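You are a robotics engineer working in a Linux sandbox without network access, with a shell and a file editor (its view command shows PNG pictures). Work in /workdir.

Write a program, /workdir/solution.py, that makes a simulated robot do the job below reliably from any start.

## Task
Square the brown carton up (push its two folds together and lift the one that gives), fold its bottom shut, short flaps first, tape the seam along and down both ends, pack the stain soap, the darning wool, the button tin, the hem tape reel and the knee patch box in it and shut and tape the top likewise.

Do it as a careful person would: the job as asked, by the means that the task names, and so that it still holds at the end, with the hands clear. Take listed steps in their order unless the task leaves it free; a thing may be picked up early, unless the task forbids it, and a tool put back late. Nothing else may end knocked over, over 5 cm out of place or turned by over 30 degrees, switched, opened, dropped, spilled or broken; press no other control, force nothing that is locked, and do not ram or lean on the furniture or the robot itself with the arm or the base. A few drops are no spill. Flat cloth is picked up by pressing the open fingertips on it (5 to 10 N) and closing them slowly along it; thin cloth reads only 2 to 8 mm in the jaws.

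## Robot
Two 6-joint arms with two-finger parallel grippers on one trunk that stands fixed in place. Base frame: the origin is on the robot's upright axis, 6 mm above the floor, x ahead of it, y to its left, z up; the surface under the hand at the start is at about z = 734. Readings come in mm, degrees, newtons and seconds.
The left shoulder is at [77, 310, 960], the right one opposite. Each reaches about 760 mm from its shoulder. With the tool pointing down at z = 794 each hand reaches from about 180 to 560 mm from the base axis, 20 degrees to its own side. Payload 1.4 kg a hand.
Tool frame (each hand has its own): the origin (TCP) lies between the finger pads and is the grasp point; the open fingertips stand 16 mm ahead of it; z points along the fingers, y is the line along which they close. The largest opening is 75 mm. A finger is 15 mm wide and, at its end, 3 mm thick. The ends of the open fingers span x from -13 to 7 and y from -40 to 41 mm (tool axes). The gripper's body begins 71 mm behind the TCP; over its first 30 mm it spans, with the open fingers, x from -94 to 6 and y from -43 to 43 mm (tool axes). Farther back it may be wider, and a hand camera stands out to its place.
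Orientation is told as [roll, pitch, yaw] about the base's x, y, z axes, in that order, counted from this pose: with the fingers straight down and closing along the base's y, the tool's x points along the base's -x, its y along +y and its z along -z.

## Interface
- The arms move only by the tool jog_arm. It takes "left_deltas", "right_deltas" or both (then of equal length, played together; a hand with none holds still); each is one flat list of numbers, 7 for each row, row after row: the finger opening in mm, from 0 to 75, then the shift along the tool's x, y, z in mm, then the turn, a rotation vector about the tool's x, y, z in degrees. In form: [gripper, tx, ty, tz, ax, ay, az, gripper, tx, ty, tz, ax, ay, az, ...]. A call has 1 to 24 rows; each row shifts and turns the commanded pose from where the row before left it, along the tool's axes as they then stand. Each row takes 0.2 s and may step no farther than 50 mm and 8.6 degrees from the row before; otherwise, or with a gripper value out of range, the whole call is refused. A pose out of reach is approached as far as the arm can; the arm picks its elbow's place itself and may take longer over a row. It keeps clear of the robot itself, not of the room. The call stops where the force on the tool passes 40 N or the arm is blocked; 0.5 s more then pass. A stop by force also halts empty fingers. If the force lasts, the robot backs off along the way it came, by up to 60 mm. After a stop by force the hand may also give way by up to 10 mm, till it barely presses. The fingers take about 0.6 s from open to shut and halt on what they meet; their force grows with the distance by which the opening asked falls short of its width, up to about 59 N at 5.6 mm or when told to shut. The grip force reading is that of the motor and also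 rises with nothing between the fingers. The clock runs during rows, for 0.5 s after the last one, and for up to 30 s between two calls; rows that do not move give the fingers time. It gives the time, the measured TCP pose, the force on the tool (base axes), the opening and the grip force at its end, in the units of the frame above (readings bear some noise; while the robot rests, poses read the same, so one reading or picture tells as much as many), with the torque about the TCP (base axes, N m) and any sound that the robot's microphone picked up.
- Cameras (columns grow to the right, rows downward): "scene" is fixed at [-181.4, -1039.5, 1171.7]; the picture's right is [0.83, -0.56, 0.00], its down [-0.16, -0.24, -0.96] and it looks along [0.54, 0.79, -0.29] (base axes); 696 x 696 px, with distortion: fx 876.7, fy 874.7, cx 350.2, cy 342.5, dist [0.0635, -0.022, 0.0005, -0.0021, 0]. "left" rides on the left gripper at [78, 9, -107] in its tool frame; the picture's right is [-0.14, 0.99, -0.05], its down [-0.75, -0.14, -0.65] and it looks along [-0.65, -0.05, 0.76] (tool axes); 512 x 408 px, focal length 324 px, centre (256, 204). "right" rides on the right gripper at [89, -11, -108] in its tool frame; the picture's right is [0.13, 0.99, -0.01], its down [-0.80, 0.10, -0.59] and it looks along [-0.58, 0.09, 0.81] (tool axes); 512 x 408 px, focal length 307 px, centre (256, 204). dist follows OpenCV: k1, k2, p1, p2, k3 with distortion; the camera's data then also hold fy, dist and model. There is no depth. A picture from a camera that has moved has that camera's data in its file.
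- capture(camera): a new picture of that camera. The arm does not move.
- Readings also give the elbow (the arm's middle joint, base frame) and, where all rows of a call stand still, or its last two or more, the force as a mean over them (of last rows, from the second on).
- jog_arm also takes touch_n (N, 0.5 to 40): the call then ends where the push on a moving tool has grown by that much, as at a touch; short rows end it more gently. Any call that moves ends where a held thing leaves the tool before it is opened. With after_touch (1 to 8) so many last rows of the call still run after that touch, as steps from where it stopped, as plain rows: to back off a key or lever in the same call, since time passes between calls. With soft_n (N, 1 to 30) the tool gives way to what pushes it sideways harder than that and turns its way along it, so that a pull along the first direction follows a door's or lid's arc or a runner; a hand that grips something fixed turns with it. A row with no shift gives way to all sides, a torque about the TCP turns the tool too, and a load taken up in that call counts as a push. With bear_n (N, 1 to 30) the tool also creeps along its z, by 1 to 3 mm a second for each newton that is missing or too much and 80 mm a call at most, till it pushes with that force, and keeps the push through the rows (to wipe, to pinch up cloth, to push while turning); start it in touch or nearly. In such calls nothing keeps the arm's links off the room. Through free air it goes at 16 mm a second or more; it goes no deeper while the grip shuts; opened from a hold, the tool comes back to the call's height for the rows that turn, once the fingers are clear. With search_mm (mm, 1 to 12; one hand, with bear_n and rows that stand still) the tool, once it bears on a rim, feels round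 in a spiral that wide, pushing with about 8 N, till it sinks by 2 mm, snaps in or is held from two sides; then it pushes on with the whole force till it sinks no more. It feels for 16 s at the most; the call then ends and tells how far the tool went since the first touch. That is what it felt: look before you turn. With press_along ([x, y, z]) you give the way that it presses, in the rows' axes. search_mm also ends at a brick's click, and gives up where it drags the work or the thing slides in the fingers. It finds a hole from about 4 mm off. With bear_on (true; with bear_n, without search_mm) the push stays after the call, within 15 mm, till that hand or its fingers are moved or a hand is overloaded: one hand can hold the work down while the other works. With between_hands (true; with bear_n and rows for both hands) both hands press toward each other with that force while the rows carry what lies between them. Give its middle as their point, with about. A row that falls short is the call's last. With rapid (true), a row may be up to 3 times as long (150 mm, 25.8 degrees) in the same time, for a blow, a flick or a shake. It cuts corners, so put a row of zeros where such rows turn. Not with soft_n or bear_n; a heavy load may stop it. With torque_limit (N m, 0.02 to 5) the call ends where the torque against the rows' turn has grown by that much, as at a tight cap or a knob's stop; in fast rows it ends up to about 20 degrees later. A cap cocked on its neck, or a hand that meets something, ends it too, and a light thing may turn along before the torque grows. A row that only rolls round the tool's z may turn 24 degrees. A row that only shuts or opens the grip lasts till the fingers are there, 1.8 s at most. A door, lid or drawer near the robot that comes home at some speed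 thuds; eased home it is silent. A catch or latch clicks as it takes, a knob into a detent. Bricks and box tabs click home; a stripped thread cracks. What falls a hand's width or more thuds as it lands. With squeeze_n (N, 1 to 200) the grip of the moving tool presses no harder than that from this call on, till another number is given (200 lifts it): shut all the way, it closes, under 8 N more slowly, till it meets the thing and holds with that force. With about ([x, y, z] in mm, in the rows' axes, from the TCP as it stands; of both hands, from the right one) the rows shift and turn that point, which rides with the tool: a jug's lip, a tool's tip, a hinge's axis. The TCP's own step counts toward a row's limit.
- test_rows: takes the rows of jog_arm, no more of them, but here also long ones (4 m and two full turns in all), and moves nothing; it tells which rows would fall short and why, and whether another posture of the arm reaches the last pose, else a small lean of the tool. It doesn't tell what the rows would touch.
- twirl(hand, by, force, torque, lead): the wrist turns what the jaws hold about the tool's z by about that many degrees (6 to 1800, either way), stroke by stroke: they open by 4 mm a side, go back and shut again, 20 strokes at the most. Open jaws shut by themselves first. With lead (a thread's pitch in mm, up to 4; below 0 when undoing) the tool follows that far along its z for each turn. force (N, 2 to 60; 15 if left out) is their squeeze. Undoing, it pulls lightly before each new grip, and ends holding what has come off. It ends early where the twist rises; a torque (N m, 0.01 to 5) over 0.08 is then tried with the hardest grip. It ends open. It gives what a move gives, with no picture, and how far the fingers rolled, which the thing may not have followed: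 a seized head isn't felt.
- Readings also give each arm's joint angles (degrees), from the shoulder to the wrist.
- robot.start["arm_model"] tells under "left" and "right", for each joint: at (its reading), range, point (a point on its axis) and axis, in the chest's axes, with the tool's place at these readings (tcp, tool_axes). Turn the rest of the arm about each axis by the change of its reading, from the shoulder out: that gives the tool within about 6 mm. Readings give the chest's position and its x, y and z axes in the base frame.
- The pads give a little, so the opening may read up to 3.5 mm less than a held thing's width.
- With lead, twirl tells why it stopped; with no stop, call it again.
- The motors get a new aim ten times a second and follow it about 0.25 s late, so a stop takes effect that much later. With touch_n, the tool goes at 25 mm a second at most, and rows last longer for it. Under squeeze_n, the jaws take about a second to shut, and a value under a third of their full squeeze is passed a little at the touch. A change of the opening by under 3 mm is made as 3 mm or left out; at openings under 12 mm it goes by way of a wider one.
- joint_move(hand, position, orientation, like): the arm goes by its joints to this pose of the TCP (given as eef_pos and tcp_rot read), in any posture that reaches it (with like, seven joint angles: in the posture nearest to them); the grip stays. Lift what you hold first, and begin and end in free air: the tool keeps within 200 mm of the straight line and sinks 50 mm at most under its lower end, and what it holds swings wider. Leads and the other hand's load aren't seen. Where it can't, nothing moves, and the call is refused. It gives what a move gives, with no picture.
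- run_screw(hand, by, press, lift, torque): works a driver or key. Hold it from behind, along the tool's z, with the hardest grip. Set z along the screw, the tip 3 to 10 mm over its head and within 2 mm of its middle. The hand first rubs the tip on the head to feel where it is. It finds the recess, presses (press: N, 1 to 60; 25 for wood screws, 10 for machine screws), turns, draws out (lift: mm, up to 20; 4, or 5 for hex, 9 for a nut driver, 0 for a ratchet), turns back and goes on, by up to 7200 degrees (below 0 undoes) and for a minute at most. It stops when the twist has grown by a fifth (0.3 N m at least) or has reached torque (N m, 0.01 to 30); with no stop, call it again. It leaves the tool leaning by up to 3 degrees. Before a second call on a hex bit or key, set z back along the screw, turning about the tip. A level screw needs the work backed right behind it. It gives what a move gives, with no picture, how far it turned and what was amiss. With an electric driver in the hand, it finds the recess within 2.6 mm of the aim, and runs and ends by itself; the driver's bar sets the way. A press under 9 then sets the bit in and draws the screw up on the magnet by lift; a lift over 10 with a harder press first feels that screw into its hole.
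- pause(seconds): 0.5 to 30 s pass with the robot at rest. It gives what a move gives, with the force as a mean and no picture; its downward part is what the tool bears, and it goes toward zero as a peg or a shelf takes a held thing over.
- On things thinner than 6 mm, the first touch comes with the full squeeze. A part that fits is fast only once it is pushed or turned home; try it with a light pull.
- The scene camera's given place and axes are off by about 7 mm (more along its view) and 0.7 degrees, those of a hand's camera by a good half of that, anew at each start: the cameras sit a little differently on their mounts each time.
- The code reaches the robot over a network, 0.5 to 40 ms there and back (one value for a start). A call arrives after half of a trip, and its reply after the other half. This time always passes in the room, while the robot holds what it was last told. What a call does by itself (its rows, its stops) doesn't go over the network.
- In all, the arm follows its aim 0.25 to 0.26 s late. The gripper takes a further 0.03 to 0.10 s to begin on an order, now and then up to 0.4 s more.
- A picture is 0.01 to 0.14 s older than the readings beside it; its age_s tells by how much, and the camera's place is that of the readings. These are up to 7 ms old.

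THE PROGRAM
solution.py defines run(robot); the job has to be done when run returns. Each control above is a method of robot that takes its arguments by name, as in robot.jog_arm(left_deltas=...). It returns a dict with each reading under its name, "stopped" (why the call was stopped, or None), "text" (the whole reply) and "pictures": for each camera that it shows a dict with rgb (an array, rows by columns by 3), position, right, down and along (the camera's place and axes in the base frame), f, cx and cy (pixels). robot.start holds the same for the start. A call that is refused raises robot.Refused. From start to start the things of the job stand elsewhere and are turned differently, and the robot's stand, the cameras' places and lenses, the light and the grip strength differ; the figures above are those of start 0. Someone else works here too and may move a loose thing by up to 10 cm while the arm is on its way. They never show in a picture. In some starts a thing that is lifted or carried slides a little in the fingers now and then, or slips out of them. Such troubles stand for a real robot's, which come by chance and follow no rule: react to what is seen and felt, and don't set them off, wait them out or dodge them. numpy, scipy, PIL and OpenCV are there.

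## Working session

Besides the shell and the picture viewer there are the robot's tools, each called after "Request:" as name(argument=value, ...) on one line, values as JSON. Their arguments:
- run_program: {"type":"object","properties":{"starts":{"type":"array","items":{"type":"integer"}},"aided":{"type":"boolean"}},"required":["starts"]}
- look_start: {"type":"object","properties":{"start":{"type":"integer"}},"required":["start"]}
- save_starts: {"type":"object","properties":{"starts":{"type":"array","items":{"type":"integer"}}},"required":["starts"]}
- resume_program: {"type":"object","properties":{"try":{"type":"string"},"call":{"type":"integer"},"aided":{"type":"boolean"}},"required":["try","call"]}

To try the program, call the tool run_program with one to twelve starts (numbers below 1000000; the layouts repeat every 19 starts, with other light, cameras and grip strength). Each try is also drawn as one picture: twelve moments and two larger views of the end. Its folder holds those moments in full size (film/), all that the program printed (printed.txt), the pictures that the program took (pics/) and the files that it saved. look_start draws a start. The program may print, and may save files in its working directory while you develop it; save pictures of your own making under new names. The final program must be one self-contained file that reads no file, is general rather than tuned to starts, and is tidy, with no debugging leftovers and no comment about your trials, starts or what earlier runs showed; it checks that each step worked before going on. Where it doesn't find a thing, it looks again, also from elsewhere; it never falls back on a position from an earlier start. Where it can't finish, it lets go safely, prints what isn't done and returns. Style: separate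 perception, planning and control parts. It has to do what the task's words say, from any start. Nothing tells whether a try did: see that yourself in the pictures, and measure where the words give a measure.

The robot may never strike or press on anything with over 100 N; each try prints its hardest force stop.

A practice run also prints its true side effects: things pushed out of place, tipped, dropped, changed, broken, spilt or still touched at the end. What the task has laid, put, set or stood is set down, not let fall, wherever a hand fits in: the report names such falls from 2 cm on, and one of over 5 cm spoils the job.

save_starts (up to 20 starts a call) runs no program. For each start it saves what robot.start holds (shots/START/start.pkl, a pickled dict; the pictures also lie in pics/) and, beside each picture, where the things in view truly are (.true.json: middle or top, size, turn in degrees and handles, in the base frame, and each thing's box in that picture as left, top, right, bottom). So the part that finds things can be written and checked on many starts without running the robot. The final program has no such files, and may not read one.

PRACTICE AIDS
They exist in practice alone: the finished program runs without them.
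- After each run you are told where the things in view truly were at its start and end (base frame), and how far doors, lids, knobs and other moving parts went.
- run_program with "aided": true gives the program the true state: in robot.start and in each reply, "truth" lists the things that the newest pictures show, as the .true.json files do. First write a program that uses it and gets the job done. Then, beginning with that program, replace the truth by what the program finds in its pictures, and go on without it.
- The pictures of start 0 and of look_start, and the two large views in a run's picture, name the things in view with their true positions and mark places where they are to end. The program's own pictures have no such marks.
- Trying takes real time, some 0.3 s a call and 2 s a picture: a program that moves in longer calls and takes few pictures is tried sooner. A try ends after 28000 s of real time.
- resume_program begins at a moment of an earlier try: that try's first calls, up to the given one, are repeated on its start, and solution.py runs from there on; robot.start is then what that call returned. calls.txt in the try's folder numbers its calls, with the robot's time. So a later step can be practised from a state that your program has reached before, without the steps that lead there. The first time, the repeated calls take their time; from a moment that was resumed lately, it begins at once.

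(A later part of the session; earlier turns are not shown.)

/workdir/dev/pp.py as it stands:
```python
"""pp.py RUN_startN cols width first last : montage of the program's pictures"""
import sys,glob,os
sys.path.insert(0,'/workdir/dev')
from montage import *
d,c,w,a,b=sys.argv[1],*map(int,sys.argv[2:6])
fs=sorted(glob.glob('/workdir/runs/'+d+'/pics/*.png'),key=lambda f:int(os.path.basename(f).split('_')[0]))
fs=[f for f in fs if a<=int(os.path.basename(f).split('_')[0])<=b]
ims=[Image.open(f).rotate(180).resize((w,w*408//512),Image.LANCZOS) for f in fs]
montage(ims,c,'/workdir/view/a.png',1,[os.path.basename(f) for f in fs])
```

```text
truly, at the start (base frame, mm): brown carton middle [520.0, -47.0, 740.0], turned -99.0 degrees; stain soap middle [547.0, 156.0, 758.0], turned -47.0 degrees; brown carton inside top [476.0, -40.0, 816.0], turned -99.0 degrees; darning wool middle [445.0, 144.0, 764.0], turned 94.0 degrees; button tin middle [357.0, 157.0, 757.0], turned 121.0 degrees; hem tape reel middle [463.0, 224.0, 758.0], turned -5.0 degrees; knee patch box middle [381.0, 236.0, 755.0], turned -175.0 degrees; brown carton back bottom flap middle [409.0, -181.0, 749.0], turned to 0.0 degrees (shut 90.0, open 0.0); brown carton right bottom flap middle [407.0, -216.0, 742.0], turned to -0.0 degrees (shut 90.0, open 0.0); brown carton front bottom flap middle [433.0, -33.0, 740.0], turned to 0.0 degrees (shut 90.0, open 0.0); brown carton left bottom flap middle [442.0, 1.0, 746.0], turned to 0.0 degrees (shut 90.0, open 0.0); goods board middle [451.0, 185.0, 741.0], turned -96.0 degrees; brown carton back wall middle [496.0, -195.0, 749.0], turned to 178.0 degrees (shut 90.0, open 0.0); brown carton right wall middle [490.0, -230.0, 742.0], turned to 2.0 degrees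 (shut 90.0, open 0.0); brown carton left wall middle [526.0, -12.0, 746.0], turned to 2.0 degrees (shut 90.0, open 0.0); brown carton back top flap middle [584.0, -209.0, 749.0], turned to 0.0 degrees (shut 90.0, open 0.0)
truly, at the end (base frame, mm): brown carton middle [484.0, -106.0, 790.0], turned -1.0 degrees; brown carton left top flap middle [413.0, -181.0, 836.0], turned to 91.4 degrees (shut 90.0, open 0.0); brown carton back top flap middle [489.0, -222.0, 841.0], turned to 90.3 degrees (shut 90.0, open 0.0); brown carton left wall middle [374.0, -182.0, 790.0], turned to 87.4 degrees (shut 90.0, open 0.0); brown carton back wall middle [489.0, -260.0, 790.0], turned to 92.6 degrees (shut 90.0, open 0.0); goods board middle [451.0, 185.0, 741.0], turned -96.0 degrees; brown carton front top flap middle [484.0, -145.0, 841.0], turned to 90.3 degrees (shut 90.0, open 0.0); brown carton right top flap middle [560.0, -186.0, 837.0], turned to 90.3 degrees (shut 90.0, open 0.0); red tape gun middle [553.0, -467.0, 767.0], turned 33.0 degrees; brown carton back bottom flap middle [489.0, -222.0, 740.0], turned to 90.0 degrees (shut 90.0, open 0.0)
truly, parts that move: brown carton back bottom flap turns from 90 (shut) to 0 (open) degrees: 0 at the start, -10.7 to 90.3 on the way, 90 at the end; brown carton right bottom flap turns from 90 (shut) to 0 (open) degrees: -0 at the start, -0 to 151.5 on the way, 89.7 at the end; brown carton front bottom flap turns from 90 (shut) to 0 (open) degrees: 0 at the start, -2.6 to 90.4 on the way, 90 at the end; brown carton left bottom flap turns from 90 (shut) to 0 (open) degrees: 0 at the start, 0 to 152 on the way, 89.7 at the end; brown carton back wall turns from 90 (shut) to 0 (open) degrees: 178 at the start, 45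 to 178 on the way, 92.6 at the end; brown carton right wall turns from 90 (shut) to 0 (open) degrees: 2 at the start, 2 to 135 on the way, 87.4 at the end; brown carton left wall turns from 90 (shut) to 0 (open) degrees: 2 at the start, 2 to 135 on the way, 87.4 at the end; brown carton back top flap turns from 90 (shut) to 0 (open) degrees: 0 at the start, -3.1 to 90.3 on the way, 90.3 at the end
The carton is packed and sealed.

start 271: the program ran to its end; ended at 1832 s after 887 calls; force stops 0; side effects: none; picture: runs/125_start271/film.png
truly, at the start (base frame, mm): brown carton middle [468.0, -118.0, 740.0], turned -97.0 degrees; stain soap middle [377.0, 186.0, 758.0], turned 97.0 degrees; brown carton inside top [424.0, -112.0, 816.0], turned -97.0 degrees; darning wool middle [451.0, 122.0, 764.0], turned -119.0 degrees; button tin middle [349.0, 96.0, 757.0], turned 165.0 degrees; hem tape reel middle [455.0, 202.0, 758.0], turned -130.0 degrees; knee patch box middle [558.0, 150.0, 755.0], turned 85.0 degrees; brown carton front bottom flap middle [380.0, -107.0, 740.0], turned to 0.0 degrees (shut 90.0, open 0.0); brown carton left bottom flap middle [389.0, -72.0, 746.0], turned to 0.0 degrees (shut 90.0, open 0.0); goods board middle [458.0, 139.0, 741.0], turned -90.0 degrees; brown carton back bottom flap middle [361.0, -255.0, 749.0], turned to 0.0 degrees (shut 90.0, open 0.0); brown carton left wall middle [473.0, -83.0, 746.0], turned to 2.0 degrees (shut 90.0, open 0.0); brown carton right bottom flap middle [360.0, -291.0, 742.0], turned to -0.0 degrees (shut 90.0, open 0.0); brown carton back wall middle [449.0, -267.0, 749.0], turned to 178.0 degrees (shut 90.0, open 0.0); brown carton right wall middle [444.0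, -302.0, 742.0], turned to 2.0 degrees (shut 90.0, open 0.0); brown carton left top flap middle [557.0, -94.0, 746.0], turned to 0.0 degrees (shut 90.0, open 0.0)
truly, at the end (base frame, mm): brown carton middle [478.0, -96.0, 790.0], turned 1.0 degrees; brown carton left top flap middle [409.0, -172.0, 837.0], turned to 90.3 degrees (shut 90.0, open 0.0); brown carton back top flap middle [486.0, -211.0, 841.0], turned to 90.3 degrees (shut 90.0, open 0.0); brown carton left wall middle [371.0, -174.0, 790.0], turned to 87.4 degrees (shut 90.0, open 0.0); brown carton back wall middle [487.0, -249.0, 790.0], turned to 92.6 degrees (shut 90.0, open 0.0); red tape gun middle [490.0, -506.0, 767.0], turned 9.0 degrees; brown carton front top flap middle [479.0, -134.0, 841.0], turned to 90.3 degrees (shut 90.0, open 0.0); goods board middle [458.0, 139.0, 741.0], turned -90.0 degrees; brown carton right top flap middle [556.0, -173.0, 837.0], turned to 90.1 degrees (shut 90.0, open 0.0); brown carton back bottom flap middle [486.0, -211.0, 740.0], turned to 90.0 degrees (shut 90.0, open 0.0)
truly, parts that move: brown carton front bottom flap turns from 90 (shut) to 0 (open) degrees: 0 at the start, -3.4 to 90.4 on the way, 90 at the end; brown carton left bottom flap turns from 90 (shut) to 0 (open) degrees: 0 at the start, 0 to 151.3 on the way, 89.7 at the end; brown carton back bottom flap turns from 90 (shut) to 0 (open) degrees: 0 at the start, -10.7 to 90.4 on the way, 90 at the end; brown carton left wall turns from 90 (shut) to 0 (open) degrees: 2 at the start, 2 to 135 on the way, 87.4 at the end; brown carton right bottom flap turns from 90 (shut) to 0 (open) degrees: -0 at the start, -0.1 to 151.4 on the way, 89.7 at the end; brown carton back wall turns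 from 90 (shut) to 0 (open) degrees: 178 at the start, 45 to 178 on the way, 92.6 at the end; brown carton right wall turns from 90 (shut) to 0 (open) degrees: 2 at the start, 2 to 135 on the way, 87.4 at the end; brown carton left top flap turns from 90 (shut) to 0 (open) degrees: 0 at the start, 0 to 150.1 on the way, 90.3 at the end
The carton is packed and sealed.

start 272: the program ran to its end; ended at 456 s after 195 calls; force stops 0; side effects: none; picture: runs/125_start272/film.png
truly, at the start (base frame, mm): stain soap middle [485.0, 163.0, 769.0], turned 95.0 degrees; brown carton inside top [443.0, -62.0, 827.0], turned -84.0 degrees; darning wool middle [353.0, 201.0, 775.0], turned 70.0 degrees; button tin middle [368.0, 126.0, 768.0], turned 10.0 degrees; hem tape reel middle [458.0, 237.0, 769.0], turned -122.0 degrees; knee patch box middle [535.0, 250.0, 766.0], turned -31.0 degrees; brown carton left bottom flap middle [400.0, -31.0, 757.0], turned to 0.0 degrees (shut 90.0, open 0.0); brown carton front bottom flap middle [399.0, -67.0, 750.0], turned to 0.0 degrees (shut 90.0, open 0.0); brown carton back bottom flap middle [415.0, -216.0, 759.0], turned to 0.0 degrees (shut 90.0, open 0.0); brown carton left wall middle [484.0, -23.0, 757.0], turned to 2.0 degrees (shut 90.0, open 0.0); brown carton right bottom flap middle [422.0, -250.0, 753.0], turned to -0.0 degrees (shut 90.0, open 0.0); brown carton back wall middle [503.0, -207.0, 759.0], turned to 178.0 degrees (shut 90.0, open 0.0); brown carton right wall middle [507.0, -242.0, 753.0], turned to 2.0 degrees (shut 90.0, open 0.0); brown carton left top flap middle [568.0, -14.0, 757.0], turned to 0.0 degrees (shut 90.0, open 0.0); brown carton front top flap middle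 [576.0, -48.0, 750.0], turned to 0.0 degrees (shut 90.0, open 0.0); brown carton back top flap middle [591.0, -197.0, 759.0], turned to 0.0 degrees (shut 90.0, open 0.0)
truly, at the end (base frame, mm): brown carton middle [488.0, -57.0, 750.0], turned -84.0 degrees; stain soap middle [485.0, 163.0, 769.0], turned 95.0 degrees; brown carton inside top [443.0, -62.0, 827.0], turned -84.0 degrees; darning wool middle [353.0, 201.0, 775.0], turned 70.0 degrees; button tin middle [368.0, 126.0, 768.0], turned 10.0 degrees; hem tape reel middle [458.0, 237.0, 769.0], turned -122.0 degrees; knee patch box middle [535.0, 250.0, 766.0], turned -31.0 degrees; brown carton right bottom flap middle [422.0, -250.0, 753.0], turned to -0.0 degrees (shut 90.0, open 0.0); brown carton back bottom flap middle [415.0, -216.0, 759.0], turned to 0.0 degrees (shut 90.0, open 0.0); goods board middle [459.0, 196.0, 752.0], turned -65.0 degrees; brown carton right wall middle [507.0, -242.0, 753.0], turned to 2.0 degrees (shut 90.0, open 0.0); red tape gun middle [561.0, -442.0, 778.0], turned 9.0 degrees; brown carton back wall middle [503.0, -207.0, 759.0], turned to 178.0 degrees (shut 90.0, open 0.0)
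truly, parts that move: brown carton left bottom flap turns from 90 (shut) to 0 (open) degrees: 0 at the start, 0 to 0 on the way, 0 at the end; brown carton front bottom flap turns from 90 (shut) to 0 (open) degrees: 0 at the start, 0 to 0 on the way, 0 at the end; brown carton back bottom flap turns from 90 (shut) to 0 (open) degrees: 0 at the start, 0 to 0 on the way, 0 at the end; brown carton left wall turns from 90 (shut) to 0 (open) degrees: 2 at the start, 2 to 2 on the way, 2 at the end; brown carton right bottom flap turns from 90 (shut) to 0 (open) degrees: -0 at the start, -0 to -0 on the way, -0 at the end; brown carton back wall turns from 90 (shut) to 0 (open) degrees: 178 at the start, 178 to 178 on the way, 178 at the end; brown carton right wall turns from 90 (shut) to 0 (open) degrees: 2 at the start, 2 to 2 on the way, 2 at the end; brown carton left top flap turns from 90 (shut) to 0 (open) degrees: 0 at the start, 0 to 0 on the way, 0 at the end
Not done: find the things, square the carton up, fold the bottom shut, tape the bottom, turn the carton over, pack the goods, fold the top shut, tape the top (the things of the job were not found).

start 273: the program ran to its end; ended at 1843 s after 888 calls; force stops 0; side effects: none; picture: runs/125_start273/film.png
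truly, at the start (base frame, mm): brown carton middle [497.0, -123.0, 745.0], turned -88.0 degrees; stain soap middle [374.0, 167.0, 763.0], turned 13.0 degrees; brown carton inside top [452.0, -125.0, 821.0], turned -88.0 degrees; darning wool middle [472.0, 114.0, 769.0], turned 96.0 degrees; button tin middle [396.0, 86.0, 762.0], turned 166.0 degrees; hem tape reel middle [459.0, 180.0, 763.0], turned -138.0 degrees; knee patch box middle [573.0, 154.0, 760.0], turned 73.0 degrees; brown carton left bottom flap middle [411.0, -91.0, 751.0], turned to 0.0 degrees (shut 90.0, open 0.0); brown carton front bottom flap middle [408.0, -126.0, 745.0], turned to 0.0 degrees (shut 90.0, open 0.0); brown carton left wall middle [495.0, -88.0, 751.0], turned to 2.0 degrees (shut 90.0, open 0.0); brown carton back bottom flap middle [413.0, -276.0, 754.0], turned to 0.0 degrees (shut 90.0, open 0.0); brown carton right bottom flap middle [418.0, -311.0, 747.0], turned to -0.0 degrees (shut 90.0, open 0.0); brown carton back wall middle [502.0, -273.0, 754.0], turned to 178.0 degrees (shut 90.0, open 0.0); brown carton left top flap middle [580.0, -85.0, 751.0], turned to 0.0 degrees (shut 90.0, open 0.0); brown carton right wall middle [503.0, -308.0, 747.0], turned to 2.0 degrees (shut 90.0, open 0.0); brown carton front top flap middle [585.0, -120.0, 745.0], turned to 0.0 degrees (shut 90.0, open 0.0)
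truly, at the end (base frame, mm): brown carton middle [458.0, -75.0, 795.0], turned 4.0 degrees; brown carton left top flap middle [392.0, -156.0, 841.0], turned to 91.5 degrees (shut 90.0, open 0.0); brown carton back top flap middle [470.0, -190.0, 846.0], turned to 90.3 degrees (shut 90.0, open 0.0); brown carton left wall middle [354.0, -159.0, 795.0], turned to 88.5 degrees (shut 90.0, open 0.0); brown carton back wall middle [472.0, -228.0, 795.0], turned to 91.5 degrees (shut 90.0, open 0.0); brown carton front top flap middle [461.0, -113.0, 846.0], turned to 90.4 degrees (shut 90.0, open 0.0); goods board middle [473.0, 134.0, 746.0], turned -74.0 degrees; red tape gun middle [506.0, -525.0, 772.0], turned -20.0 degrees; brown carton back bottom flap middle [470.0, -190.0, 745.0], turned to 90.0 degrees (shut 90.0, open 0.0)
truly, parts that move: brown carton left bottom flap turns from 90 (shut) to 0 (open) degrees: 0 at the start, 0 to 153.8 on the way, 89.7 at the end; brown carton front bottom flap turns from 90 (shut) to 0 (open) degrees: 0 at the start, -5.1 to 90.5 on the way, 90 at the end; brown carton left wall turns from 90 (shut) to 0 (open) degrees: 2 at the start, 2 to 135 on the way, 88.5 at the end; brown carton back bottom flap turns from 90 (shut) to 0 (open) degrees: 0 at the start, -9.8 to 90.4 on the way, 90 at the end; brown carton right bottom flap turns from 90 (shut) to 0 (open) degrees: -0 at the start, -0 to 153.5 on the way, 89.7 at the end; brown carton back wall turns from 90 (shut) to 0 (open) degrees: 178 at the start, 45 to 178 on the way, 91.5 at the end; brown carton left top flap turns from 90 (shut) to 0 (open) degrees: 0 at the start, 0 to 152.4 on the way, 91.5 at the end; brown carton right wall turns from 90 (shut) to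 0 (open) degrees: 2 at the start, 2 to 135 on the way, 88.5 at the end
The carton is packed and sealed.

start 277: the program ran to its end; ended at 1815 s after 890 calls; force stops 0; side effects: none; picture: runs/125_start277/film.png
truly, at the start (base frame, mm): brown carton middle [471.0, -161.0, 740.0], turned -97.0 degrees; stain soap middle [602.0, 121.0, 758.0], turned 18.0 degrees; brown carton inside top [426.0, -155.0, 817.0], turned -97.0 degrees; darning wool middle [381.0, 121.0, 764.0], turned -23.0 degrees; button tin middle [416.0, 40.0, 758.0], turned 132.0 degrees; hem tape reel middle [458.0, 134.0, 758.0], turned -48.0 degrees; knee patch box middle [514.0, 86.0, 755.0], turned 134.0 degrees; brown carton front bottom flap middle [382.0, -150.0, 740.0], turned to 0.0 degrees (shut 90.0, open 0.0); brown carton left bottom flap middle [391.0, -115.0, 747.0], turned to 0.0 degrees (shut 90.0, open 0.0); brown carton back bottom flap middle [364.0, -298.0, 749.0], turned to 0.0 degrees (shut 90.0, open 0.0); brown carton left wall middle [475.0, -126.0, 747.0], turned to 2.0 degrees (shut 90.0, open 0.0); brown carton back wall middle [452.0, -309.0, 749.0], turned to 178.0 degrees (shut 90.0, open 0.0); brown carton right bottom flap middle [363.0, -334.0, 743.0], turned to -0.0 degrees (shut 90.0, open 0.0); goods board middle [486.0, 107.0, 741.0], turned -69.0 degrees; brown carton left top flap middle [559.0, -136.0, 747.0], turned to 0.0 degrees (shut 90.0, open 0.0); brown carton front top flap middle [559.0, -172.0, 740.0], turned to 0.0 degrees (shut 90.0, open 0.0)
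truly, at the end (base frame, mm): brown carton middle [468.0, -92.0, 791.0], turned 0.0 degrees; brown carton left top flap middle [398.0, -168.0, 838.0], turned to 90.0 degrees (shut 90.0, open 0.0); brown carton back top flap middle [475.0, -208.0, 841.0], turned to 90.3 degrees (shut 90.0, open 0.0); brown carton left wall middle [359.0, -170.0, 791.0], turned to 87.5 degrees (shut 90.0, open 0.0); brown carton back wall middle [475.0, -246.0, 791.0], turned to 92.5 degrees (shut 90.0, open 0.0); red tape gun middle [429.0, -579.0, 767.0], turned -7.0 degrees; brown carton front top flap middle [468.0, -131.0, 841.0], turned to 90.3 degrees (shut 90.0, open 0.0); goods board middle [486.0, 110.0, 741.0], turned -70.0 degrees
truly, parts that move: brown carton front bottom flap turns from 90 (shut) to 0 (open) degrees: 0 at the start, -4.3 to 90.4 on the way, 90 at the end; brown carton left bottom flap turns from 90 (shut) to 0 (open) degrees: 0 at the start, 0 to 153.6 on the way, 89.7 at the end; brown carton back bottom flap turns from 90 (shut) to 0 (open) degrees: 0 at the start, -10.8 to 90.4 on the way, 90 at the end; brown carton left wall turns from 90 (shut) to 0 (open) degrees: 2 at the start, 2 to 135 on the way, 87.5 at the end; brown carton back wall turns from 90 (shut) to 0 (open) degrees: 178 at the start, 45 to 178 on the way, 92.5 at the end; brown carton right bottom flap turns from 90 (shut) to 0 (open) degrees: -0 at the start, -0 to 154 on the way, 89.7 at the end; brown carton left top flap turns from 90 (shut) to 0 (open) degrees: 0 at the start, 0 to 148.4 on the way, 90 at the end; brown carton front top flap turns from 90 (shut) to 0 (open) degrees: 0 at the start, -1.9 to 90.4 on the way, 90.3 at the end
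The carton is packed and sealed.

start 280: the program ran to its end; ended at 1919 s after 913 calls; force stops 0; side effects: none; picture: runs/125_start280/film.png
truly, at the start (base frame, mm): stain soap middle [427.0, 4.0, 769.0], turned -117.0 degrees; brown carton inside top [408.0, -238.0, 828.0], turned -97.0 degrees; darning wool middle [366.0, 94.0, 775.0], turned 21.0 degrees; button tin middle [332.0, 18.0, 769.0], turned 147.0 degrees; hem tape reel middle [457.0, 77.0, 769.0], turned 128.0 degrees; knee patch box middle [536.0, -22.0, 766.0], turned -85.0 degrees; brown carton left bottom flap middle [372.0, -198.0, 757.0], turned to 0.0 degrees (shut 90.0, open 0.0); brown carton front bottom flap middle [364.0, -232.0, 751.0], turned to 0.0 degrees (shut 90.0, open 0.0); brown carton left wall middle [456.0, -209.0, 757.0], turned to 2.0 degrees (shut 90.0, open 0.0); brown carton back bottom flap middle [344.0, -381.0, 760.0], turned to 0.0 degrees (shut 90.0, open 0.0); brown carton right bottom flap middle [344.0, -416.0, 754.0], turned to -0.0 degrees (shut 90.0, open 0.0); brown carton back wall middle [433.0, -392.0, 760.0], turned to 178.0 degrees (shut 90.0, open 0.0); brown carton left top flap middle [541.0, -220.0, 757.0], turned to 0.0 degrees (shut 90.0, open 0.0); brown carton front top flap middle [540.0, -255.0, 751.0], turned to 0.0 degrees (shut 90.0, open 0.0); goods board middle [448.0, 28.0, 752.0], turned -104.0 degrees; brown carton right wall middle [428.0, -427.0, 754.0], turned to 2.0 degrees (shut 90.0, open 0.0)
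truly, at the end (base frame, mm): brown carton middle [474.0, -276.0, 802.0], turned 177.0 degrees; brown carton right top flap middle [401.0, -193.0, 848.0], turned to 90.1 degrees (shut 90.0, open 0.0); brown carton front top flap middle [476.0, -238.0, 852.0], turned to 90.3 degrees (shut 90.0, open 0.0); brown carton right wall middle [363.0, -193.0, 802.0], turned to 87.4 degrees (shut 90.0, open 0.0); brown carton back top flap middle [473.0, -160.0, 852.0], turned to 90.3 degrees (shut 90.0, open 0.0); red tape gun middle [338.0, -638.0, 778.0], turned -15.0 degrees; brown carton front bottom flap middle [476.0, -238.0, 751.0], turned to 90.0 degrees (shut 90.0, open 0.0); brown carton back wall middle [475.0, -122.0, 802.0], turned to 92.6 degrees (shut 90.0, open 0.0)
truly, parts that move: brown carton left bottom flap turns from 90 (shut) to 0 (open) degrees: 0 at the start, 0 to 151.5 on the way, 89.7 at the end; brown carton front bottom flap turns from 90 (shut) to 0 (open) degrees: 0 at the start, -3.5 to 90.4 on the way, 90 at the end; brown carton left wall turns from 90 (shut) to 0 (open) degrees: 2 at the start, 2 to 135 on the way, 87.4 at the end; brown carton back bottom flap turns from 90 (shut) to 0 (open) degrees: 0 at the start, -16.9 to 90.4 on the way, 90 at the end; brown carton right bottom flap turns from 90 (shut) to 0 (open) degrees: -0 at the start, -0 to 151.5 on the way, 89.7 at the end; brown carton back wall turns from 90 (shut) to 0 (open) degrees: 178 at the start, 45 to 178 on the way, 92.6 at the end; brown carton left top flap turns from 90 (shut) to 0 (open) degrees: 0 at the start, -0.3 to 147.8 on the way, 90.1 at the end; brown carton front top flap turns from 90 (shut) to 0 (open) degrees: 0 at the start, -2.9 to 90.3 on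 the way, 90.3 at the end
Setback: the gun does not sit well in the fingers.
Setback: the fingers did not get round the hem tape reel.
The carton is packed and sealed.

start 281: the program ran to its end; ended at 1877 s after 919 calls; force stops 0; side effects: none; picture: runs/125_start281/film.png
truly, at the start (base frame, mm): brown carton middle [484.0, -26.0, 746.0], turned -86.0 degrees; stain soap middle [343.0, 260.0, 764.0], turned 78.0 degrees; brown carton inside top [440.0, -29.0, 822.0], turned -86.0 degrees; darning wool middle [426.0, 162.0, 770.0], turned -152.0 degrees; button tin middle [346.0, 158.0, 763.0], turned -164.0 degrees; hem tape reel middle [425.0, 247.0, 764.0], turned 105.0 degrees; knee patch box middle [516.0, 197.0, 761.0], turned -19.0 degrees; brown carton front bottom flap middle [396.0, -33.0, 746.0], turned to 0.0 degrees (shut 90.0, open 0.0); brown carton left bottom flap middle [397.0, 3.0, 752.0], turned to 0.0 degrees (shut 90.0, open 0.0); brown carton back bottom flap middle [407.0, -182.0, 755.0], turned to 0.0 degrees (shut 90.0, open 0.0); goods board middle [433.0, 205.0, 747.0], turned -84.0 degrees; brown carton right bottom flap middle [414.0, -217.0, 748.0], turned to -0.0 degrees (shut 90.0, open 0.0); brown carton left wall middle [481.0, 9.0, 752.0], turned to 2.0 degrees (shut 90.0, open 0.0); brown carton back wall middle [496.0, -175.0, 755.0], turned to 178.0 degrees (shut 90.0, open 0.0); brown carton right wall middle [498.0, -211.0, 748.0], turned to 2.0 degrees (shut 90.0, open 0.0); brown carton left top flap middle [566.0, 16.0, 752.0], turned to 0.0 degrees (shut 90.0, open 0.0)
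truly, at the end (base frame, mm): brown carton middle [435.0, -61.0, 796.0], turned 6.0 degrees; brown carton left top flap middle [372.0, -143.0, 841.0], turned to 92.2 degrees (shut 90.0, open 0.0); brown carton back top flap middle [453.0, -176.0, 847.0], turned to 90.3 degrees (shut 90.0, open 0.0); goods board middle [433.0, 205.0, 747.0], turned -84.0 degrees; brown carton back wall middle [456.0, -214.0, 796.0], turned to 92.5 degrees (shut 90.0, open 0.0); brown carton left wall middle [334.0, -149.0, 796.0], turned to 87.5 degrees (shut 90.0, open 0.0); brown carton front top flap middle [439.0, -99.0, 847.0], turned to 90.4 degrees (shut 90.0, open 0.0); red tape gun middle [550.0, -474.0, 773.0], turned 2.0 degrees; brown carton right top flap middle [519.0, -132.0, 843.0], turned to 90.6 degrees (shut 90.0, open 0.0)
truly, parts that move: brown carton front bottom flap turns from 90 (shut) to 0 (open) degrees: 0 at the start, -4.3 to 90.4 on the way, 90 at the end; brown carton left bottom flap turns from 90 (shut) to 0 (open) degrees: 0 at the start, 0 to 154.4 on the way, 89.7 at the end; brown carton back bottom flap turns from 90 (shut) to 0 (open) degrees: 0 at the start, -9.2 to 90.4 on the way, 90 at the end; brown carton right bottom flap turns from 90 (shut) to 0 (open) degrees: -0 at the start, -0 to 152.7 on the way, 89.7 at the end; brown carton left wall turns from 90 (shut) to 0 (open) degrees: 2 at the start, 2 to 135 on the way, 87.5 at the end; brown carton back wall turns from 90 (shut) to 0 (open) degrees: 178 at the start, 45 to 178 on the way, 92.5 at the end; brown carton right wall turns from 90 (shut) to 0 (open) degrees: 2 at the start, 2 to 135 on the way, 87.5 at the end; brown carton left top flap turns from 90 (shut) to 0 (open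) degrees: 0 at the start, -23.7 to 154.2 on the way, 92.2 at the end
Setback: the fingers missed the flap.
The carton is packed and sealed.

start 283: the program ran to its end; ended at 1829 s after 867 calls; force stops 0; side effects: none; picture: runs/125_start283/film.png
truly, at the start (base frame, mm): stain soap middle [552.0, 25.0, 766.0], turned 116.0 degrees; brown carton inside top [416.0, -274.0, 824.0], turned -82.0 degrees; darning wool middle [460.0, -3.0, 772.0], turned 54.0 degrees; button tin middle [363.0, 1.0, 765.0], turned -107.0 degrees; hem tape reel middle [461.0, 111.0, 766.0], turned 20.0 degrees; knee patch box middle [378.0, 88.0, 763.0], turned -180.0 degrees; brown carton front bottom flap middle [372.0, -280.0, 748.0], turned to 0.0 degrees (shut 90.0, open 0.0); brown carton left bottom flap middle [372.0, -245.0, 754.0], turned to 0.0 degrees (shut 90.0, open 0.0); brown carton back bottom flap middle [392.0, -429.0, 757.0], turned to 0.0 degrees (shut 90.0, open 0.0); brown carton left wall middle [456.0, -234.0, 754.0], turned to 2.0 degrees (shut 90.0, open 0.0); brown carton right bottom flap middle [401.0, -463.0, 750.0], turned to -0.0 degrees (shut 90.0, open 0.0); brown carton back wall middle [480.0, -417.0, 757.0], turned to 178.0 degrees (shut 90.0, open 0.0); brown carton left top flap middle [540.0, -222.0, 754.0], turned to 0.0 degrees (shut 90.0, open 0.0); brown carton front top flap middle [548.0, -257.0, 748.0], turned to 0.0 degrees (shut 90.0, open 0.0); brown carton back top flap middle [568.0, -405.0, 757.0], turned to 0.0 degrees (shut 90.0, open 0.0); brown carton right top flap middle [569.0, -440.0, 750.0], turned to -0.0 degrees (shut 90.0, open 0.0)
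truly, at the end (base frame, mm): brown carton middle [484.0, -255.0, 798.0], turned -179.0 degrees; brown carton right top flap middle [406.0, -178.0, 845.0], turned to 90.0 degrees (shut 90.0, open 0.0); brown carton front top flap middle [483.0, -217.0, 849.0], turned to 90.3 degrees (shut 90.0, open 0.0); brown carton right wall middle [368.0, -180.0, 798.0], turned to 87.6 degrees (shut 90.0, open 0.0); brown carton back top flap middle [476.0, -140.0, 849.0], turned to 90.3 degrees (shut 90.0, open 0.0); red tape gun middle [395.0, -624.0, 775.0], turned -25.0 degrees; brown carton front bottom flap middle [483.0, -217.0, 748.0], turned to 90.0 degrees (shut 90.0, open 0.0)
truly, parts that move: brown carton front bottom flap turns from 90 (shut) to 0 (open) degrees: 0 at the start, -2.9 to 90.4 on the way, 90 at the end; brown carton left bottom flap turns from 90 (shut) to 0 (open) degrees: 0 at the start, 0 to 151.6 on the way, 89.7 at the end; brown carton back bottom flap turns from 90 (shut) to 0 (open) degrees: 0 at the start, -11.3 to 90.4 on the way, 90 at the end; brown carton left wall turns from 90 (shut) to 0 (open) degrees: 2 at the start, 2 to 135 on the way, 87.6 at the end; brown carton right bottom flap turns from 90 (shut) to 0 (open) degrees: -0 at the start, -0.1 to 151.1 on the way, 89.7 at the end; brown carton back wall turns from 90 (shut) to 0 (open) degrees: 178 at the start, 45 to 178 on the way, 92.4 at the end; brown carton left top flap turns from 90 (shut) to 0 (open) degrees: 0 at the start, -0.9 to 147.7 on the way, 90.1 at the end; brown carton front top flap turns from 90 (shut) to 0 (open) degrees: 0 at the start, -2.2 to 90.3 on the way, 90.3 at the end
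The carton is packed and sealed.

start 284: the program ran to its end; ended at 1868 s after 889 calls; force stops 0; side effects: none; picture: runs/125_start284/film.png
truly, at the start (base frame, mm): stain soap middle [422.0, 54.0, 766.0], turned -92.0 degrees; brown carton inside top [391.0, -277.0, 824.0], turned -91.0 degrees; darning wool middle [478.0, -37.0, 772.0], turned -136.0 degrees; button tin middle [393.0, -18.0, 765.0], turned 170.0 degrees; hem tape reel middle [502.0, 55.0, 766.0], turned 165.0 degrees; knee patch box middle [588.0, -9.0, 763.0], turned 116.0 degrees; brown carton front bottom flap middle [347.0, -277.0, 747.0], turned to 0.0 degrees (shut 90.0, open 0.0); brown carton left bottom flap middle [351.0, -242.0, 754.0], turned to 0.0 degrees (shut 90.0, open 0.0); brown carton back bottom flap middle [345.0, -427.0, 757.0], turned to 0.0 degrees (shut 90.0, open 0.0); brown carton left wall middle [436.0, -243.0, 754.0], turned to 2.0 degrees (shut 90.0, open 0.0); brown carton right bottom flap middle [349.0, -462.0, 750.0], turned to -0.0 degrees (shut 90.0, open 0.0); brown carton back wall middle [434.0, -428.0, 757.0], turned to 178.0 degrees (shut 90.0, open 0.0); brown carton right wall middle [434.0, -463.0, 750.0], turned to 2.0 degrees (shut 90.0, open 0.0); brown carton left top flap middle [521.0, -244.0, 754.0], turned to 0.0 degrees (shut 90.0, open 0.0); brown carton front top flap middle [525.0, -279.0, 747.0], turned to 0.0 degrees (shut 90.0, open 0.0); brown carton back top flap middle [523.0, -429.0, 757.0], turned to 0.0 degrees (shut 90.0, open 0.0)
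truly, at the end (base frame, mm): brown carton middle [478.0, -291.0, 798.0], turned 175.0 degrees; brown carton right top flap middle [408.0, -206.0, 844.0], turned to 90.7 degrees (shut 90.0, open 0.0); brown carton front top flap middle [481.0, -253.0, 849.0], turned to 90.3 degrees (shut 90.0, open 0.0); brown carton right wall middle [370.0, -204.0, 798.0], turned to 87.4 degrees (shut 90.0, open 0.0); brown carton back top flap middle [482.0, -176.0, 849.0], turned to 90.3 degrees (shut 90.0, open 0.0); red tape gun middle [318.0, -655.0, 775.0], turned -8.0 degrees; brown carton back wall middle [485.0, -138.0, 798.0], turned to 92.6 degrees (shut 90.0, open 0.0)
truly, parts that move: brown carton front bottom flap turns from 90 (shut) to 0 (open) degrees: 0 at the start, -3.1 to 90.4 on the way, 90 at the end; brown carton left bottom flap turns from 90 (shut) to 0 (open) degrees: 0 at the start, -0.5 to 153.5 on the way, 89.7 at the end; brown carton back bottom flap turns from 90 (shut) to 0 (open) degrees: 0 at the start, -15 to 90.4 on the way, 90 at the end; brown carton left wall turns from 90 (shut) to 0 (open) degrees: 2 at the start, 2 to 135 on the way, 87.4 at the end; brown carton right bottom flap turns from 90 (shut) to 0 (open) degrees: -0 at the start, -0 to 152 on the way, 89.7 at the end; brown carton back wall turns from 90 (shut) to 0 (open) degrees: 178 at the start, 45 to 178 on the way, 92.6 at the end; brown carton right wall turns from 90 (shut) to 0 (open) degrees: 2 at the start, 2 to 135 on the way, 87.4 at the end; brown carton left top flap turns from 90 (shut) to 0 (open) degrees: 0 at the start, -0.2 to 147.8 on the way, 90.2 at the end
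The carton is packed and sealed.
```

```bash
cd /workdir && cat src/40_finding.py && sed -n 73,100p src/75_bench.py
```

```text
# ============================================================== perception: finding things

def palette_of(views, carton):
    """Each camera's white and its tint of the table, as told by the flat carton's colour."""
    palette = {}
    on_card = apply(carton.left_fold, list(product(range(30, 350, 20), range(-100, 101, 20), [10])))
    beside = apply(carton.left_fold, list(product(range(30, 400, 10), (-160, -145, 145, 160), [0])))
    for hand in HANDS:
        card, table = (np.nanmedian([view.colours(spots) for view in views if view.hand == hand], (0, 1))
                       for spots in (on_card, beside))
        white = card * (1.13, 1.36, 1.83)
        palette[hand] = Light(white, tint_of(table / white))
    return palette


def find_flat(views, body, heights, reach, turns):
    """Find a flat body by its edges: roughly as seen from overhead at some heights, then exactly in the views."""
    match, top, found = Match(views, body), corners_of(body.blocks())[:, 2].max(), []
    for height in heights:
        overhead = Match([Overhead(views, height)], body)
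        for peak in overhead.sweep(body.moved(shift(0, 0, height - top) @ body.pose), reach, 10, turns, 3):
            found.append(overhead.refine(partial(nudged, peak), (10, 10, .1, .1, .1, 5), (3, 2, 2)))
    body = match.refine(partial(nudged, match.best(found, 3)), (20, 20, 10, .5, .5, 8))
    return body if match.confirms(body) else None


def best_views(views, middle):
    """The views in the order of how much they show of the table about a point."""
    spots = middle + list(product(range(-140, 141, 35), range(-100, 101, 25), [0]))
    return sorted(views, key=lambda view: -np.isfinite(view.colours(spots)).sum() * unit(place(view.pose) - middle)[2])


def find_scene(views):
    """The flat carton, the tray to its left with the goods on it, and the gun to its right; None if one is missing."""
    flat = Carton(np.eye(4)).lying(shift(470, 25, 0) @ turn('z', -90), 2)
    carton = find_flat(views, flat, TABLE_AT_MOST - vec(12, 21, 30), (150, 250), np.arange(-44, 45, 4))
    if not carton:
        return None
    floor, fold = carton.pose[2, 3] - flat.pose[2, 3], carton.left_fold[1, 3]
    tray = find_flat(views, Thing(TRAY, shift(460, fold + 160, 0)), [floor + 6], 130, np.arange(-90, 90, 4))
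    if not tray:
        return None
    scene = Scene(floor, carton, {TRAY: tray}, palette_of(views, carton))
    for guess in [Thing(GUN, shift(460, fold - 520, 0))] + [Thing(name, tray.pose) for name in GOODS]:
        guess = scene.resting(guess)
        best = best_views(views, place(guess.pose))
        scene.things[guess.name] = find_thing(best[:5], scene, guess, 160) or find_thing(best[4:10], scene, guess, 160)
        if not scene.things[guess.name]:
            return None
    return scene


def set_down(carton, floor):
    """The carton on the table, on the side that is nearest to facing it."""
    sides = [axis(carton.pose, 'z'), axis(carton.wall(0), 'y'), axis(carton.wall(1), 'y')]
    up = max((side * np.sign(side[2]) for side in sides), key=lambda side: side[2])
    carton = nudged(carton, np.r_[0 * Z, np.degrees(np.cross(up, Z))])
    return carton.moved(shift(0, 0, floor - corners_of(carton.blocks())[:, 2].min()) @ carton.pose)


def sheared(carton, corner):
    return carton.lying(carton.left_fold, corner) if carton.pose[2, 1] > .9 else replace(carton, corner=corner)


def shows_tape(view, light, carton):
    """Whether the seam is of a deeper orange than the flaps beside it, nearly all the way."""
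    on, off = (tint_of(view.colours(apply(carton.lid, vec(np.arange(-100, 101, 10)[:, None], np.r_[ys, -ys], 0)))
                       / light.white).mean(1) @ (1, .3) for ys in (np.arange(6, 13), np.arange(45, 59, 2)))
    return carton.pose[2, 2] > .9 and (on > off + 12).sum() > 4 + 3 * (on <= off + 12).sum()


def fit_carton(match, guess):
    """Search the carton's place, the angle of its walls and of each flap by turns, then refine them together."""
    def scan(build, values, blur):
        return build(values[match.score(build(values), blur).argmax()])

    def reshaped(carton, blur):
        if carton.pose[2, 1] > .9:
            return scan(partial(sheared, carton), np.arange(2., 105, 2), blur)
        for k in LONG + SHORT if free_flaps else ():
            angles = np.arange(-12., 96, 3) if k in LONG else np.arange(-54., 115, 3)
            scores = match.score(carton.folded([k], angles), blur) - 2 * np.minimum(np.abs(angles - guess.upper[k]), 25)
            carton = carton.folded([k], angles[scores.argmax()])
        return carton

    def refined(carton, blurs):
        def build(x):
            walls = nudged(sheared(carton, carton.corner + x[..., 6]), x)
            return replace(walls, upper=tuple((carton.upper + x[..., 7:]).T))
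        return match.refine(build, [20, 20, 2, .4, .4, 8, 5] + [4 if free_flaps else .5] * 4, blurs)

    free_flaps = guess.pose[2, 2] > .9 and not guess.shut
    peaks = match.sweep(guess, 130, 16, np.arange(-32, 33, 8), 6, 2)
    carton = match.best([refined(reshaped(peak, 4), (7, 6, 5, 4, 3, 3)) for peak in [guess] + peaks])
    return refined(reshaped(carton, 2), (3, 2, 2, 1.5, 1.5))


def find_carton(views, scene, guesses, carried=()):
    match = Match(views, guesses[0], scene.palette, [*scene.screens(), *carried])
    fits = [fit_carton(match, set_down(replace(guess, taped=False), scene.floor)) for guess in guesses]
    taped = [replace(fit, taped=True) for fit in fits
             if fit.shut and any(shows_tape(view, scene.palette[view.hand], fit) for view in views)]
    carton = match.best(list(filter(match.confirms, taped)) or fits)
    return carton if match.confirms(carton) else None


def fit_lying(views, scene, guess, reach):
    """A thing that lies level or, if several views tell so, with one side up on an edge."""
    thing = scene.resting(guess)
    browned = thing.shape[0].paint == 'white' and scene.holds(guess)        # by the glow of the walls
    match = Match(views, thing, None if browned else scene.palette, scene.screens(thing.name))
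    if thing.name == GUN:
        peaks = match.sweep(thing, reach, 10, np.arange(-48, 49, 6), 4)
        peaks += map(thing.moved, peaks[0].pose @ shift(ROLL) @ turn('z', vec(-7, -3, 3, 7)) @ shift(-ROLL))
    else:
        peaks = match.sweep(thing, reach, 8, [0] if thing.round else np.arange(-90, 90, 12), 4)
    for rise, tilt in [(1.5, .4)] + [(3, 4)] * (thing.name in GOODS and len(views) > 1):
        found = match.best([match.refine(partial(nudged, scene.resting(peak)), (10, 10, rise, tilt, tilt, 8))
                            for peak in [thing] + peaks])
        if match.confirms(found):
            return found.moved(level(found.pose))
    return None


def find_thing(views, scene, guess, reach):
    """The thing within reach of where it was; a box may have been tipped over."""
    found = fit_lying(views, scene, guess, reach)
    if found is None and guess.boxy and len(views) > 1:
        return fit_lying(views, scene, guess.tipped_over, reach)
    return found


def find_held(views, guess):
    """Between the fingers, a thing can only slide and turn in the plane of the pads."""
    def slid(x):
        return guess.moved(guess.pose @ shift(guess.handle + x[..., :3]) @ turn('y', x[..., 3]) @ shift(-guess.handle))

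    def fit(spread, sunk=0):
        first = best_of(lambda x: match.score(slid(x), 3) - 8 * ((x / spread)**2).sum(1),
                        spread, vec(0, 0, -sunk, 0), 5, 200)[0]
        return match.refine(lambda x: slid(first + x), (3, .8, 2.5, 2.5), (4, 3, 3, 2, 2))

    match = Match(views, guess)
    near, far = fit((6, 1.5, 5, 5)), match.best([fit((18, 1.5, 8, 10)), fit((10, 1.5, 12, 6), 15)])
    fits = (far, near) if match.score(far) > match.score(near) + 60 else (near, far)
    return next((found for share in (.52, .42) for found in fits if match.confirms(found, share)), None)


NOTICED = 12        # a smaller shift may be no more than the cameras' own error


def apart(one, other):
    return norm((corners_of(one.blocks()) - corners_of(other.blocks()))[:, :2]).mean()


def still_there(views, scene, body, carried=()):
    """The body where the pictures show it; None if they speak against its being about where it is believed to be."""
    match = Match(views, body, scene.palette, [*scene.screens(body.name), *carried])
    found = match.refine(partial(nudged, body), (6, 6, 2, .5, .5, 3), (9, 8, 7, 6, 5, 4, 3, 3))
    hit, length = np.ravel(match.tally(found, 3))[:2]
    return found if apart(found, body) < 2 * NOTICED and hit > .6 * length - 50 else None
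    def survey(self):
        """Look at the table from many postures, to calibrate the arms and to find everything."""
        views = []
        for seed in range(3):
            for hand, arm in self.arms.items():
                self.park(OTHER[hand])
                for pose in survey_postures(self.space(hand), arm.mount, arm.joints, 14, seed):
                    self.go(hand, pose, 75)
                    views.append(self.view(hand))
            errors = calibrate(views)
            self.scene = errors and find_scene([view.corrected(errors[view.hand]) for view in views])
            if self.scene:
                for hand, arm in self.arms.items():
                    arm.correct(errors[hand])
                return
        raise Trouble('the things of the job were not found')

    def face(self, hand, target, azimuth, elevation, distance):
        """Turn a hand's camera on the target; a hand that is well placed for it stays where it is."""
        arm = self.arms[hand]
        space = replace(self.space(hand, 75), other=None)
        pose = plan_look(space, arm.mount, target, azimuth, elevation, distance, arm.aim)
        if pose is not arm.aim:
            self.go(hand, pose, None if arm.held else 75)

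    def watch(self):
        """Come clear of the carton and find it anew with both cameras."""
        guesses = self.scene.doubts or [self.scene.carton]
```

```bash
cd /workdir && cat src/35_fitting.py; python3 dev/pp.py 125_start272 7 250 3 70
```

```text
# ============================================================== perception: fitting models to pictures

# A tint is how much redder than green and how much yellower than blue a colour is, in percent.
# Each paint has its palest tint, and how far its hue may stray.
PAINTS = {'card': (15, 31, .25), 'wood': (13, 26, .25), 'tape': (28, 50, .25), 'red': (50, 28, .2),
          'yellow': (6, 70, .2), 'purple': (10, -19, .5), 'teal': (-26, -14, .15), 'green': (-20, 9, .2)}
GLOSSY = ('yellow', 'purple', 'teal', 'green')      # glare may wash these out
MOULDED = ('red',)                                  # rounded, so that only the outline shows
Light = namedtuple('Light', 'white table')
Marks = namedtuple('Marks', 'vectors kind block')
Sight = namedtuple('Sight', 'spots pixel across slant bare length area')
Tally = namedtuple('Tally', 'hit length painted area')
FACE, CREASE, OUTLINE = range(3)


def tint_of(balanced):
    return np.log(balanced + np.float32(.03)) @ np.float32([[100, 50], [-100, 50], [0, -100]])


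def likeness(picture, paint, palette):
    """For each pixel, from -1 to 1, how much more it looks like the paint than like the table or the room."""
    if paint is None or palette is None:
        return np.zeros(picture.free.shape, np.int8)
    light = palette[picture.hand]
    balanced = cv2.GaussianBlur(picture.rgb / np.float32(light.white), (0, 0), 1.2)
    red, yellow = np.moveaxis(tint_of(balanced), -1, 0)

    def off(tint, palest, deepest):
        a, b = tint[0], tint[1] / 2
        depth = np.clip((red * a + yellow / 2 * b) / (a * a + b * b + 1), palest, deepest)
        return np.sqrt((red - depth * a)**2 + (yellow / 2 - depth * b)**2)

    if paint == 'white':
        return np.clip(np.minimum(3 - off((0, 0), 0, 0) / 4, 8 * balanced[..., 1] - 3), -1, .5)
    room = np.minimum(off(light.table, -.5, 1.2), 6 + PAINTS[paint][2] * off((0, 0), 0, 0))
    glare = np.clip(np.maximum(balanced / 1.2, picture.rgb / 250).max(-1) * 10 - 9, 0, paint in GLOSSY)
    return np.clip((room - off(PAINTS[paint], 1, 6)) / 5, glare - 1, 1) * np.minimum(8 * balanced.max(-1), 1)


@cache
def marks_on(half, drum, rounded, spacing):
    """Marks on a block's faces and edges: a place, a step along the edge and the normals on both sides of each."""
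    def spread(a, b, apart):
        count = int(norm(b - a) / apart + .7)
        return [a + (b - a) * (k + .5) / count for k in range(count)]

    def edge(a, b, kind, *normals, share=1):
        spots = spread(a, b, spacing)
        return [(kind, (spot, share * (b - a) / len(spots), *normals)) for spot in spots]

    def face(a, b, up, normal):
        spots = [spot for foot in spread(a, b, 2 * spacing) for spot in spread(foot, foot + up, 2 * spacing)]
        area = normal * norm(b - a) * norm(up) / max(len(spots), 1)
        return [(FACE, (spot, 0 * Z, area, area)) for spot in spots if not drum or norm(spot[:2]) < half[0]]

    half = vec(*half)
    angles = np.arange(0, 360, 20) if drum else vec(45, 135, 225, 315)
    ring = vec(cos(angles), sin(angles), 0) * half * (1.015 if drum else 2**.5)
    normals = unit(np.cross(np.roll(ring, -1, 0) - ring, Z))
    board, top, marks = half.min() < 5, half * Z, []
    crease = OUTLINE if rounded else CREASE
    for k, (a, b) in enumerate(zip(ring, np.roll(ring, -1, 0))):
        marks += edge(a + top, b + top, OUTLINE if board else crease, normals[k], Z)
        marks += edge(a - top, b - top, crease, normals[k], -Z)
        marks += edge(a - top, a + top, OUTLINE if drum or board else crease, normals[k], normals[k - 1],
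                      share=.6 if board else 1)
        marks += [] if drum else face(a - top, b - top, 2 * top, normals[k])
    for side in (1, -1):
        marks += face(half * (-1, -1, side), half * (1, -1, side), 2 * half * Y, side * Z)
    return tuple(map(np.array, zip(*marks)))


def marks_of(blocks, spacing):
    """All marks of a body, so arranged that one product with its blocks' poses places them."""
    parts = []
    for k, block in enumerate(blocks):
        kind, own = marks_on(tuple(block.half), block.drum, block.paint in MOULDED and not block.drum, spacing)
        slots = np.zeros((4, len(blocks), 4, len(kind)), np.float32)
        slots[:, k, :3], slots[0, k, 3] = own.transpose(1, 2, 0), 1
        parts.append((slots.reshape(4, 4 * len(blocks), -1), kind, np.full(len(kind), k)))
    return Marks(*(np.concatenate(part, -1) for part in zip(*compress(parts, (block.paint for block in blocks)))))


def sight_of(picture, marks, blocks, around=None):
    """Where the marks fall in each trial of a body, and how many pixels of edge or face each one shows.

    Blocks hide marks only if those around the body are given.
    """
    poses = np.concatenate(np.broadcast_arrays(*(block.pose for block in blocks)), -1)
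    rows = np.float32(inv(picture.pose) @ poses).reshape(-1, 4, poses.shape[-1])[:, :3].swapaxes(0, 1)
    at, along, first, second = (rows @ vectors for vectors in marks.vectors)
    facing, other_facing, scale = -(at * first).sum(0), -(at * second).sum(0), picture.focal / np.maximum(at[2], 30)
    spots = at[:2] * scale + np.float32(picture.centre)[:, None, None]
    along = (along[:2] - at[:2] * along[2] * scale / picture.focal) * scale
    length = np.sqrt(along[0]**2 + along[1]**2 + 1e-9)
    bare = np.where(marks.kind == OUTLINE, facing * other_facing < 0, np.maximum(facing, other_facing) > 0)
    for k, (pose, half, _, drum) in enumerate([] if around is None else blocks + around):
        into = np.float32(inv(pose) @ picture.pose).reshape(-1, 4, 4)[:, :3]
        slow = 1 / (into[..., :3] @ at.swapaxes(0, 1) + 1e-6)
        middle, reach = -into[..., 3:] * slow, np.abs(slow) * np.float32(half * (1 - .2 * drum * (1 - Z)) + .5)[:, None]
        enter, leave = (middle - reach).max(1), (middle + reach).min(1)
        bare &= (enter > np.minimum(leave, 1)) | (leave < 0) | (marks.block == k)
    pixel = picture.pixel(spots)
    seen = picture.free[pixel] & (at[2] > 30) & bare
    slant = np.int8(np.arctan2(along[1], along[0]) * (SLANTS / np.pi) + (SLANTS + .5)) % SLANTS
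    area = facing * scale**3 / picture.focal
    return Sight(spots, pixel, np.array([-along[1], along[0]]) / length, slant, bare,
                 length * (seen & (marks.kind != FACE)), area * (seen & (marks.kind == FACE)))


class Match:
    """Weighs poses and shapes of a body against the edges and colours in some pictures."""

    def __init__(self, pictures, body, palette=None, around=()):
        blocks = body.blocks()
        self.pictures, self.palette, self.around = pictures, palette, list(around)
        self.marks = marks_of(blocks, 5 if max(blocks[0].half) < 70 else 14)
        self.common = .8 if palette and blocks[0].paint == 'card' else 0     # much else is brown, too
        self.paints = []
        for picture in pictures:
            maps = {paint: likeness(picture, paint, palette) for paint in {block.paint for block in blocks}}
            self.paints.append(np.array(list(maps.values())))
        self.layer = np.array([list(maps).index(block.paint) for block in blocks])

    def tally(self, body, blur, marks=None):
        """Given each picture's marks, nothing is taken to hide them."""
        blocks, sums = body.blocks(), 0
        hits = np.float32(np.exp(-(np.arange(256) / 4 / blur)**2 / 2))
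        for picture, paints, own in zip(self.pictures, self.paints, marks or [self.marks] * len(self.pictures)):
            sight = sight_of(picture, own, blocks, None if marks else self.around)
            sums += np.sum([sight.length * hits[picture.edges[(sight.slant, *sight.pixel)]], sight.length,
                            sight.area * paints[(self.layer[own.block], *sight.pixel)], sight.area], -1)
        return Tally(*sums)

    def score(self, body, blur=1.5, marks=None):
        tally = self.tally(body, blur, marks)
        return tally.hit - .35 * tally.length + (tally.painted - (0 if marks else self.common) * tally.area) / 20

    def confirms(self, body, share=.52):
        """Enough edges must fit; the better they do, the more the colour may be off."""
        hit, length, painted, area = np.ravel(self.tally(body, 1.5))
        return hit > share * length + 20 and painted >= -(.1 + 1.5 * over(hit / length, .65)) * area

    def best(self, bodies, blur=1.5):
        return max(bodies, key=lambda body: self.score(body, blur)[0])

    def sweep(self, body, reach, step, turns, blur, count=3):
        """The best few places of the body on a level grid about where it is."""
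        turned, marks = nudged(body, vec(0, 0, 0, 0, 0, turns)).blocks(), []
        for picture in self.pictures:
            bare = sight_of(picture, self.marks, turned, self.around).bare.mean(0) > .3
            kept = np.random.default_rng(0).permutation(np.flatnonzero(bare))[:200]
            marks.append(Marks(*(part[..., kept] for part in self.marks)))
        xs, ys = (step * np.arange(-(r // step), r // step + 1) for r in np.broadcast_to(reach, 2))
        trials = np.array([(x, y, 0, 0, 0, yaw) for x in xs for y in ys for yaw in turns], float)
        scores = np.concatenate([self.score(nudged(body, some), blur, marks)
                                 for some in np.array_split(trials, len(trials) // 250 + 1)])
        found = []
        for _ in range(count):
            peak = trials[scores.argmax()]
            scores[norm((trials - peak) / (step, step, 1, 1, 1, 8)) < 2.5] = -np.inf
            found.append(nudged(body, peak))
        return found

    def refine(self, build, spread, blurs=(6, 5, 4, 3, 3, 2, 2, 1.5, 1.5)):
        """The body, built from parameters that lie about so far from zero, whose edges fit best."""
        spread, offsets = np.array(spread, float), np.arange(-15, 16)
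        x, steps = 0 * spread, .1 * np.eye(len(spread) + 1, len(spread), -1)
        for blur in blurs:
            trials = build(x + steps).blocks()
            blocks = [block._replace(pose=block.pose.reshape(-1, 4, 4)[0]) for block in trials]
            stiffness, pull = np.diag(spread**-2), -x / spread**2
            for picture in self.pictures:
                shown = sight_of(picture, self.marks, blocks, self.around).length[0] > 0
                sight = sight_of(picture, Marks(*(part[..., shown] for part in self.marks)), trials)
                spots, across = sight.spots[:, :1], sight.across[:, :1]
                away = picture.edges[(sight.slant[0], *picture.pixel(spots + offsets[:, None] * across))] / 4
                shares = np.exp(-2 * away**2 - (offsets[:, None] / blur)**2 / 2)
                slopes = ((sight.spots[:, 1:] - spots) * across).sum(0) / .1
                weights = sight.length[0] / 25 / blur / (shares.sum(0) + .3)
                stiffness += slopes * weights * shares.sum(0) @ slopes.T
                pull += slopes * weights @ (offsets @ shares)
            x += np.linalg.solve(stiffness, pull)
        return build(x)


def nudged(body, x):
    """The body shifted, and turned about its middle, by the first six parameters."""
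    middle = place(body.pose)
    return body.moved(shift(middle + x[..., :3]) @ spin(x[..., 3:6]) @ shift(-middle) @ body.pose)
```

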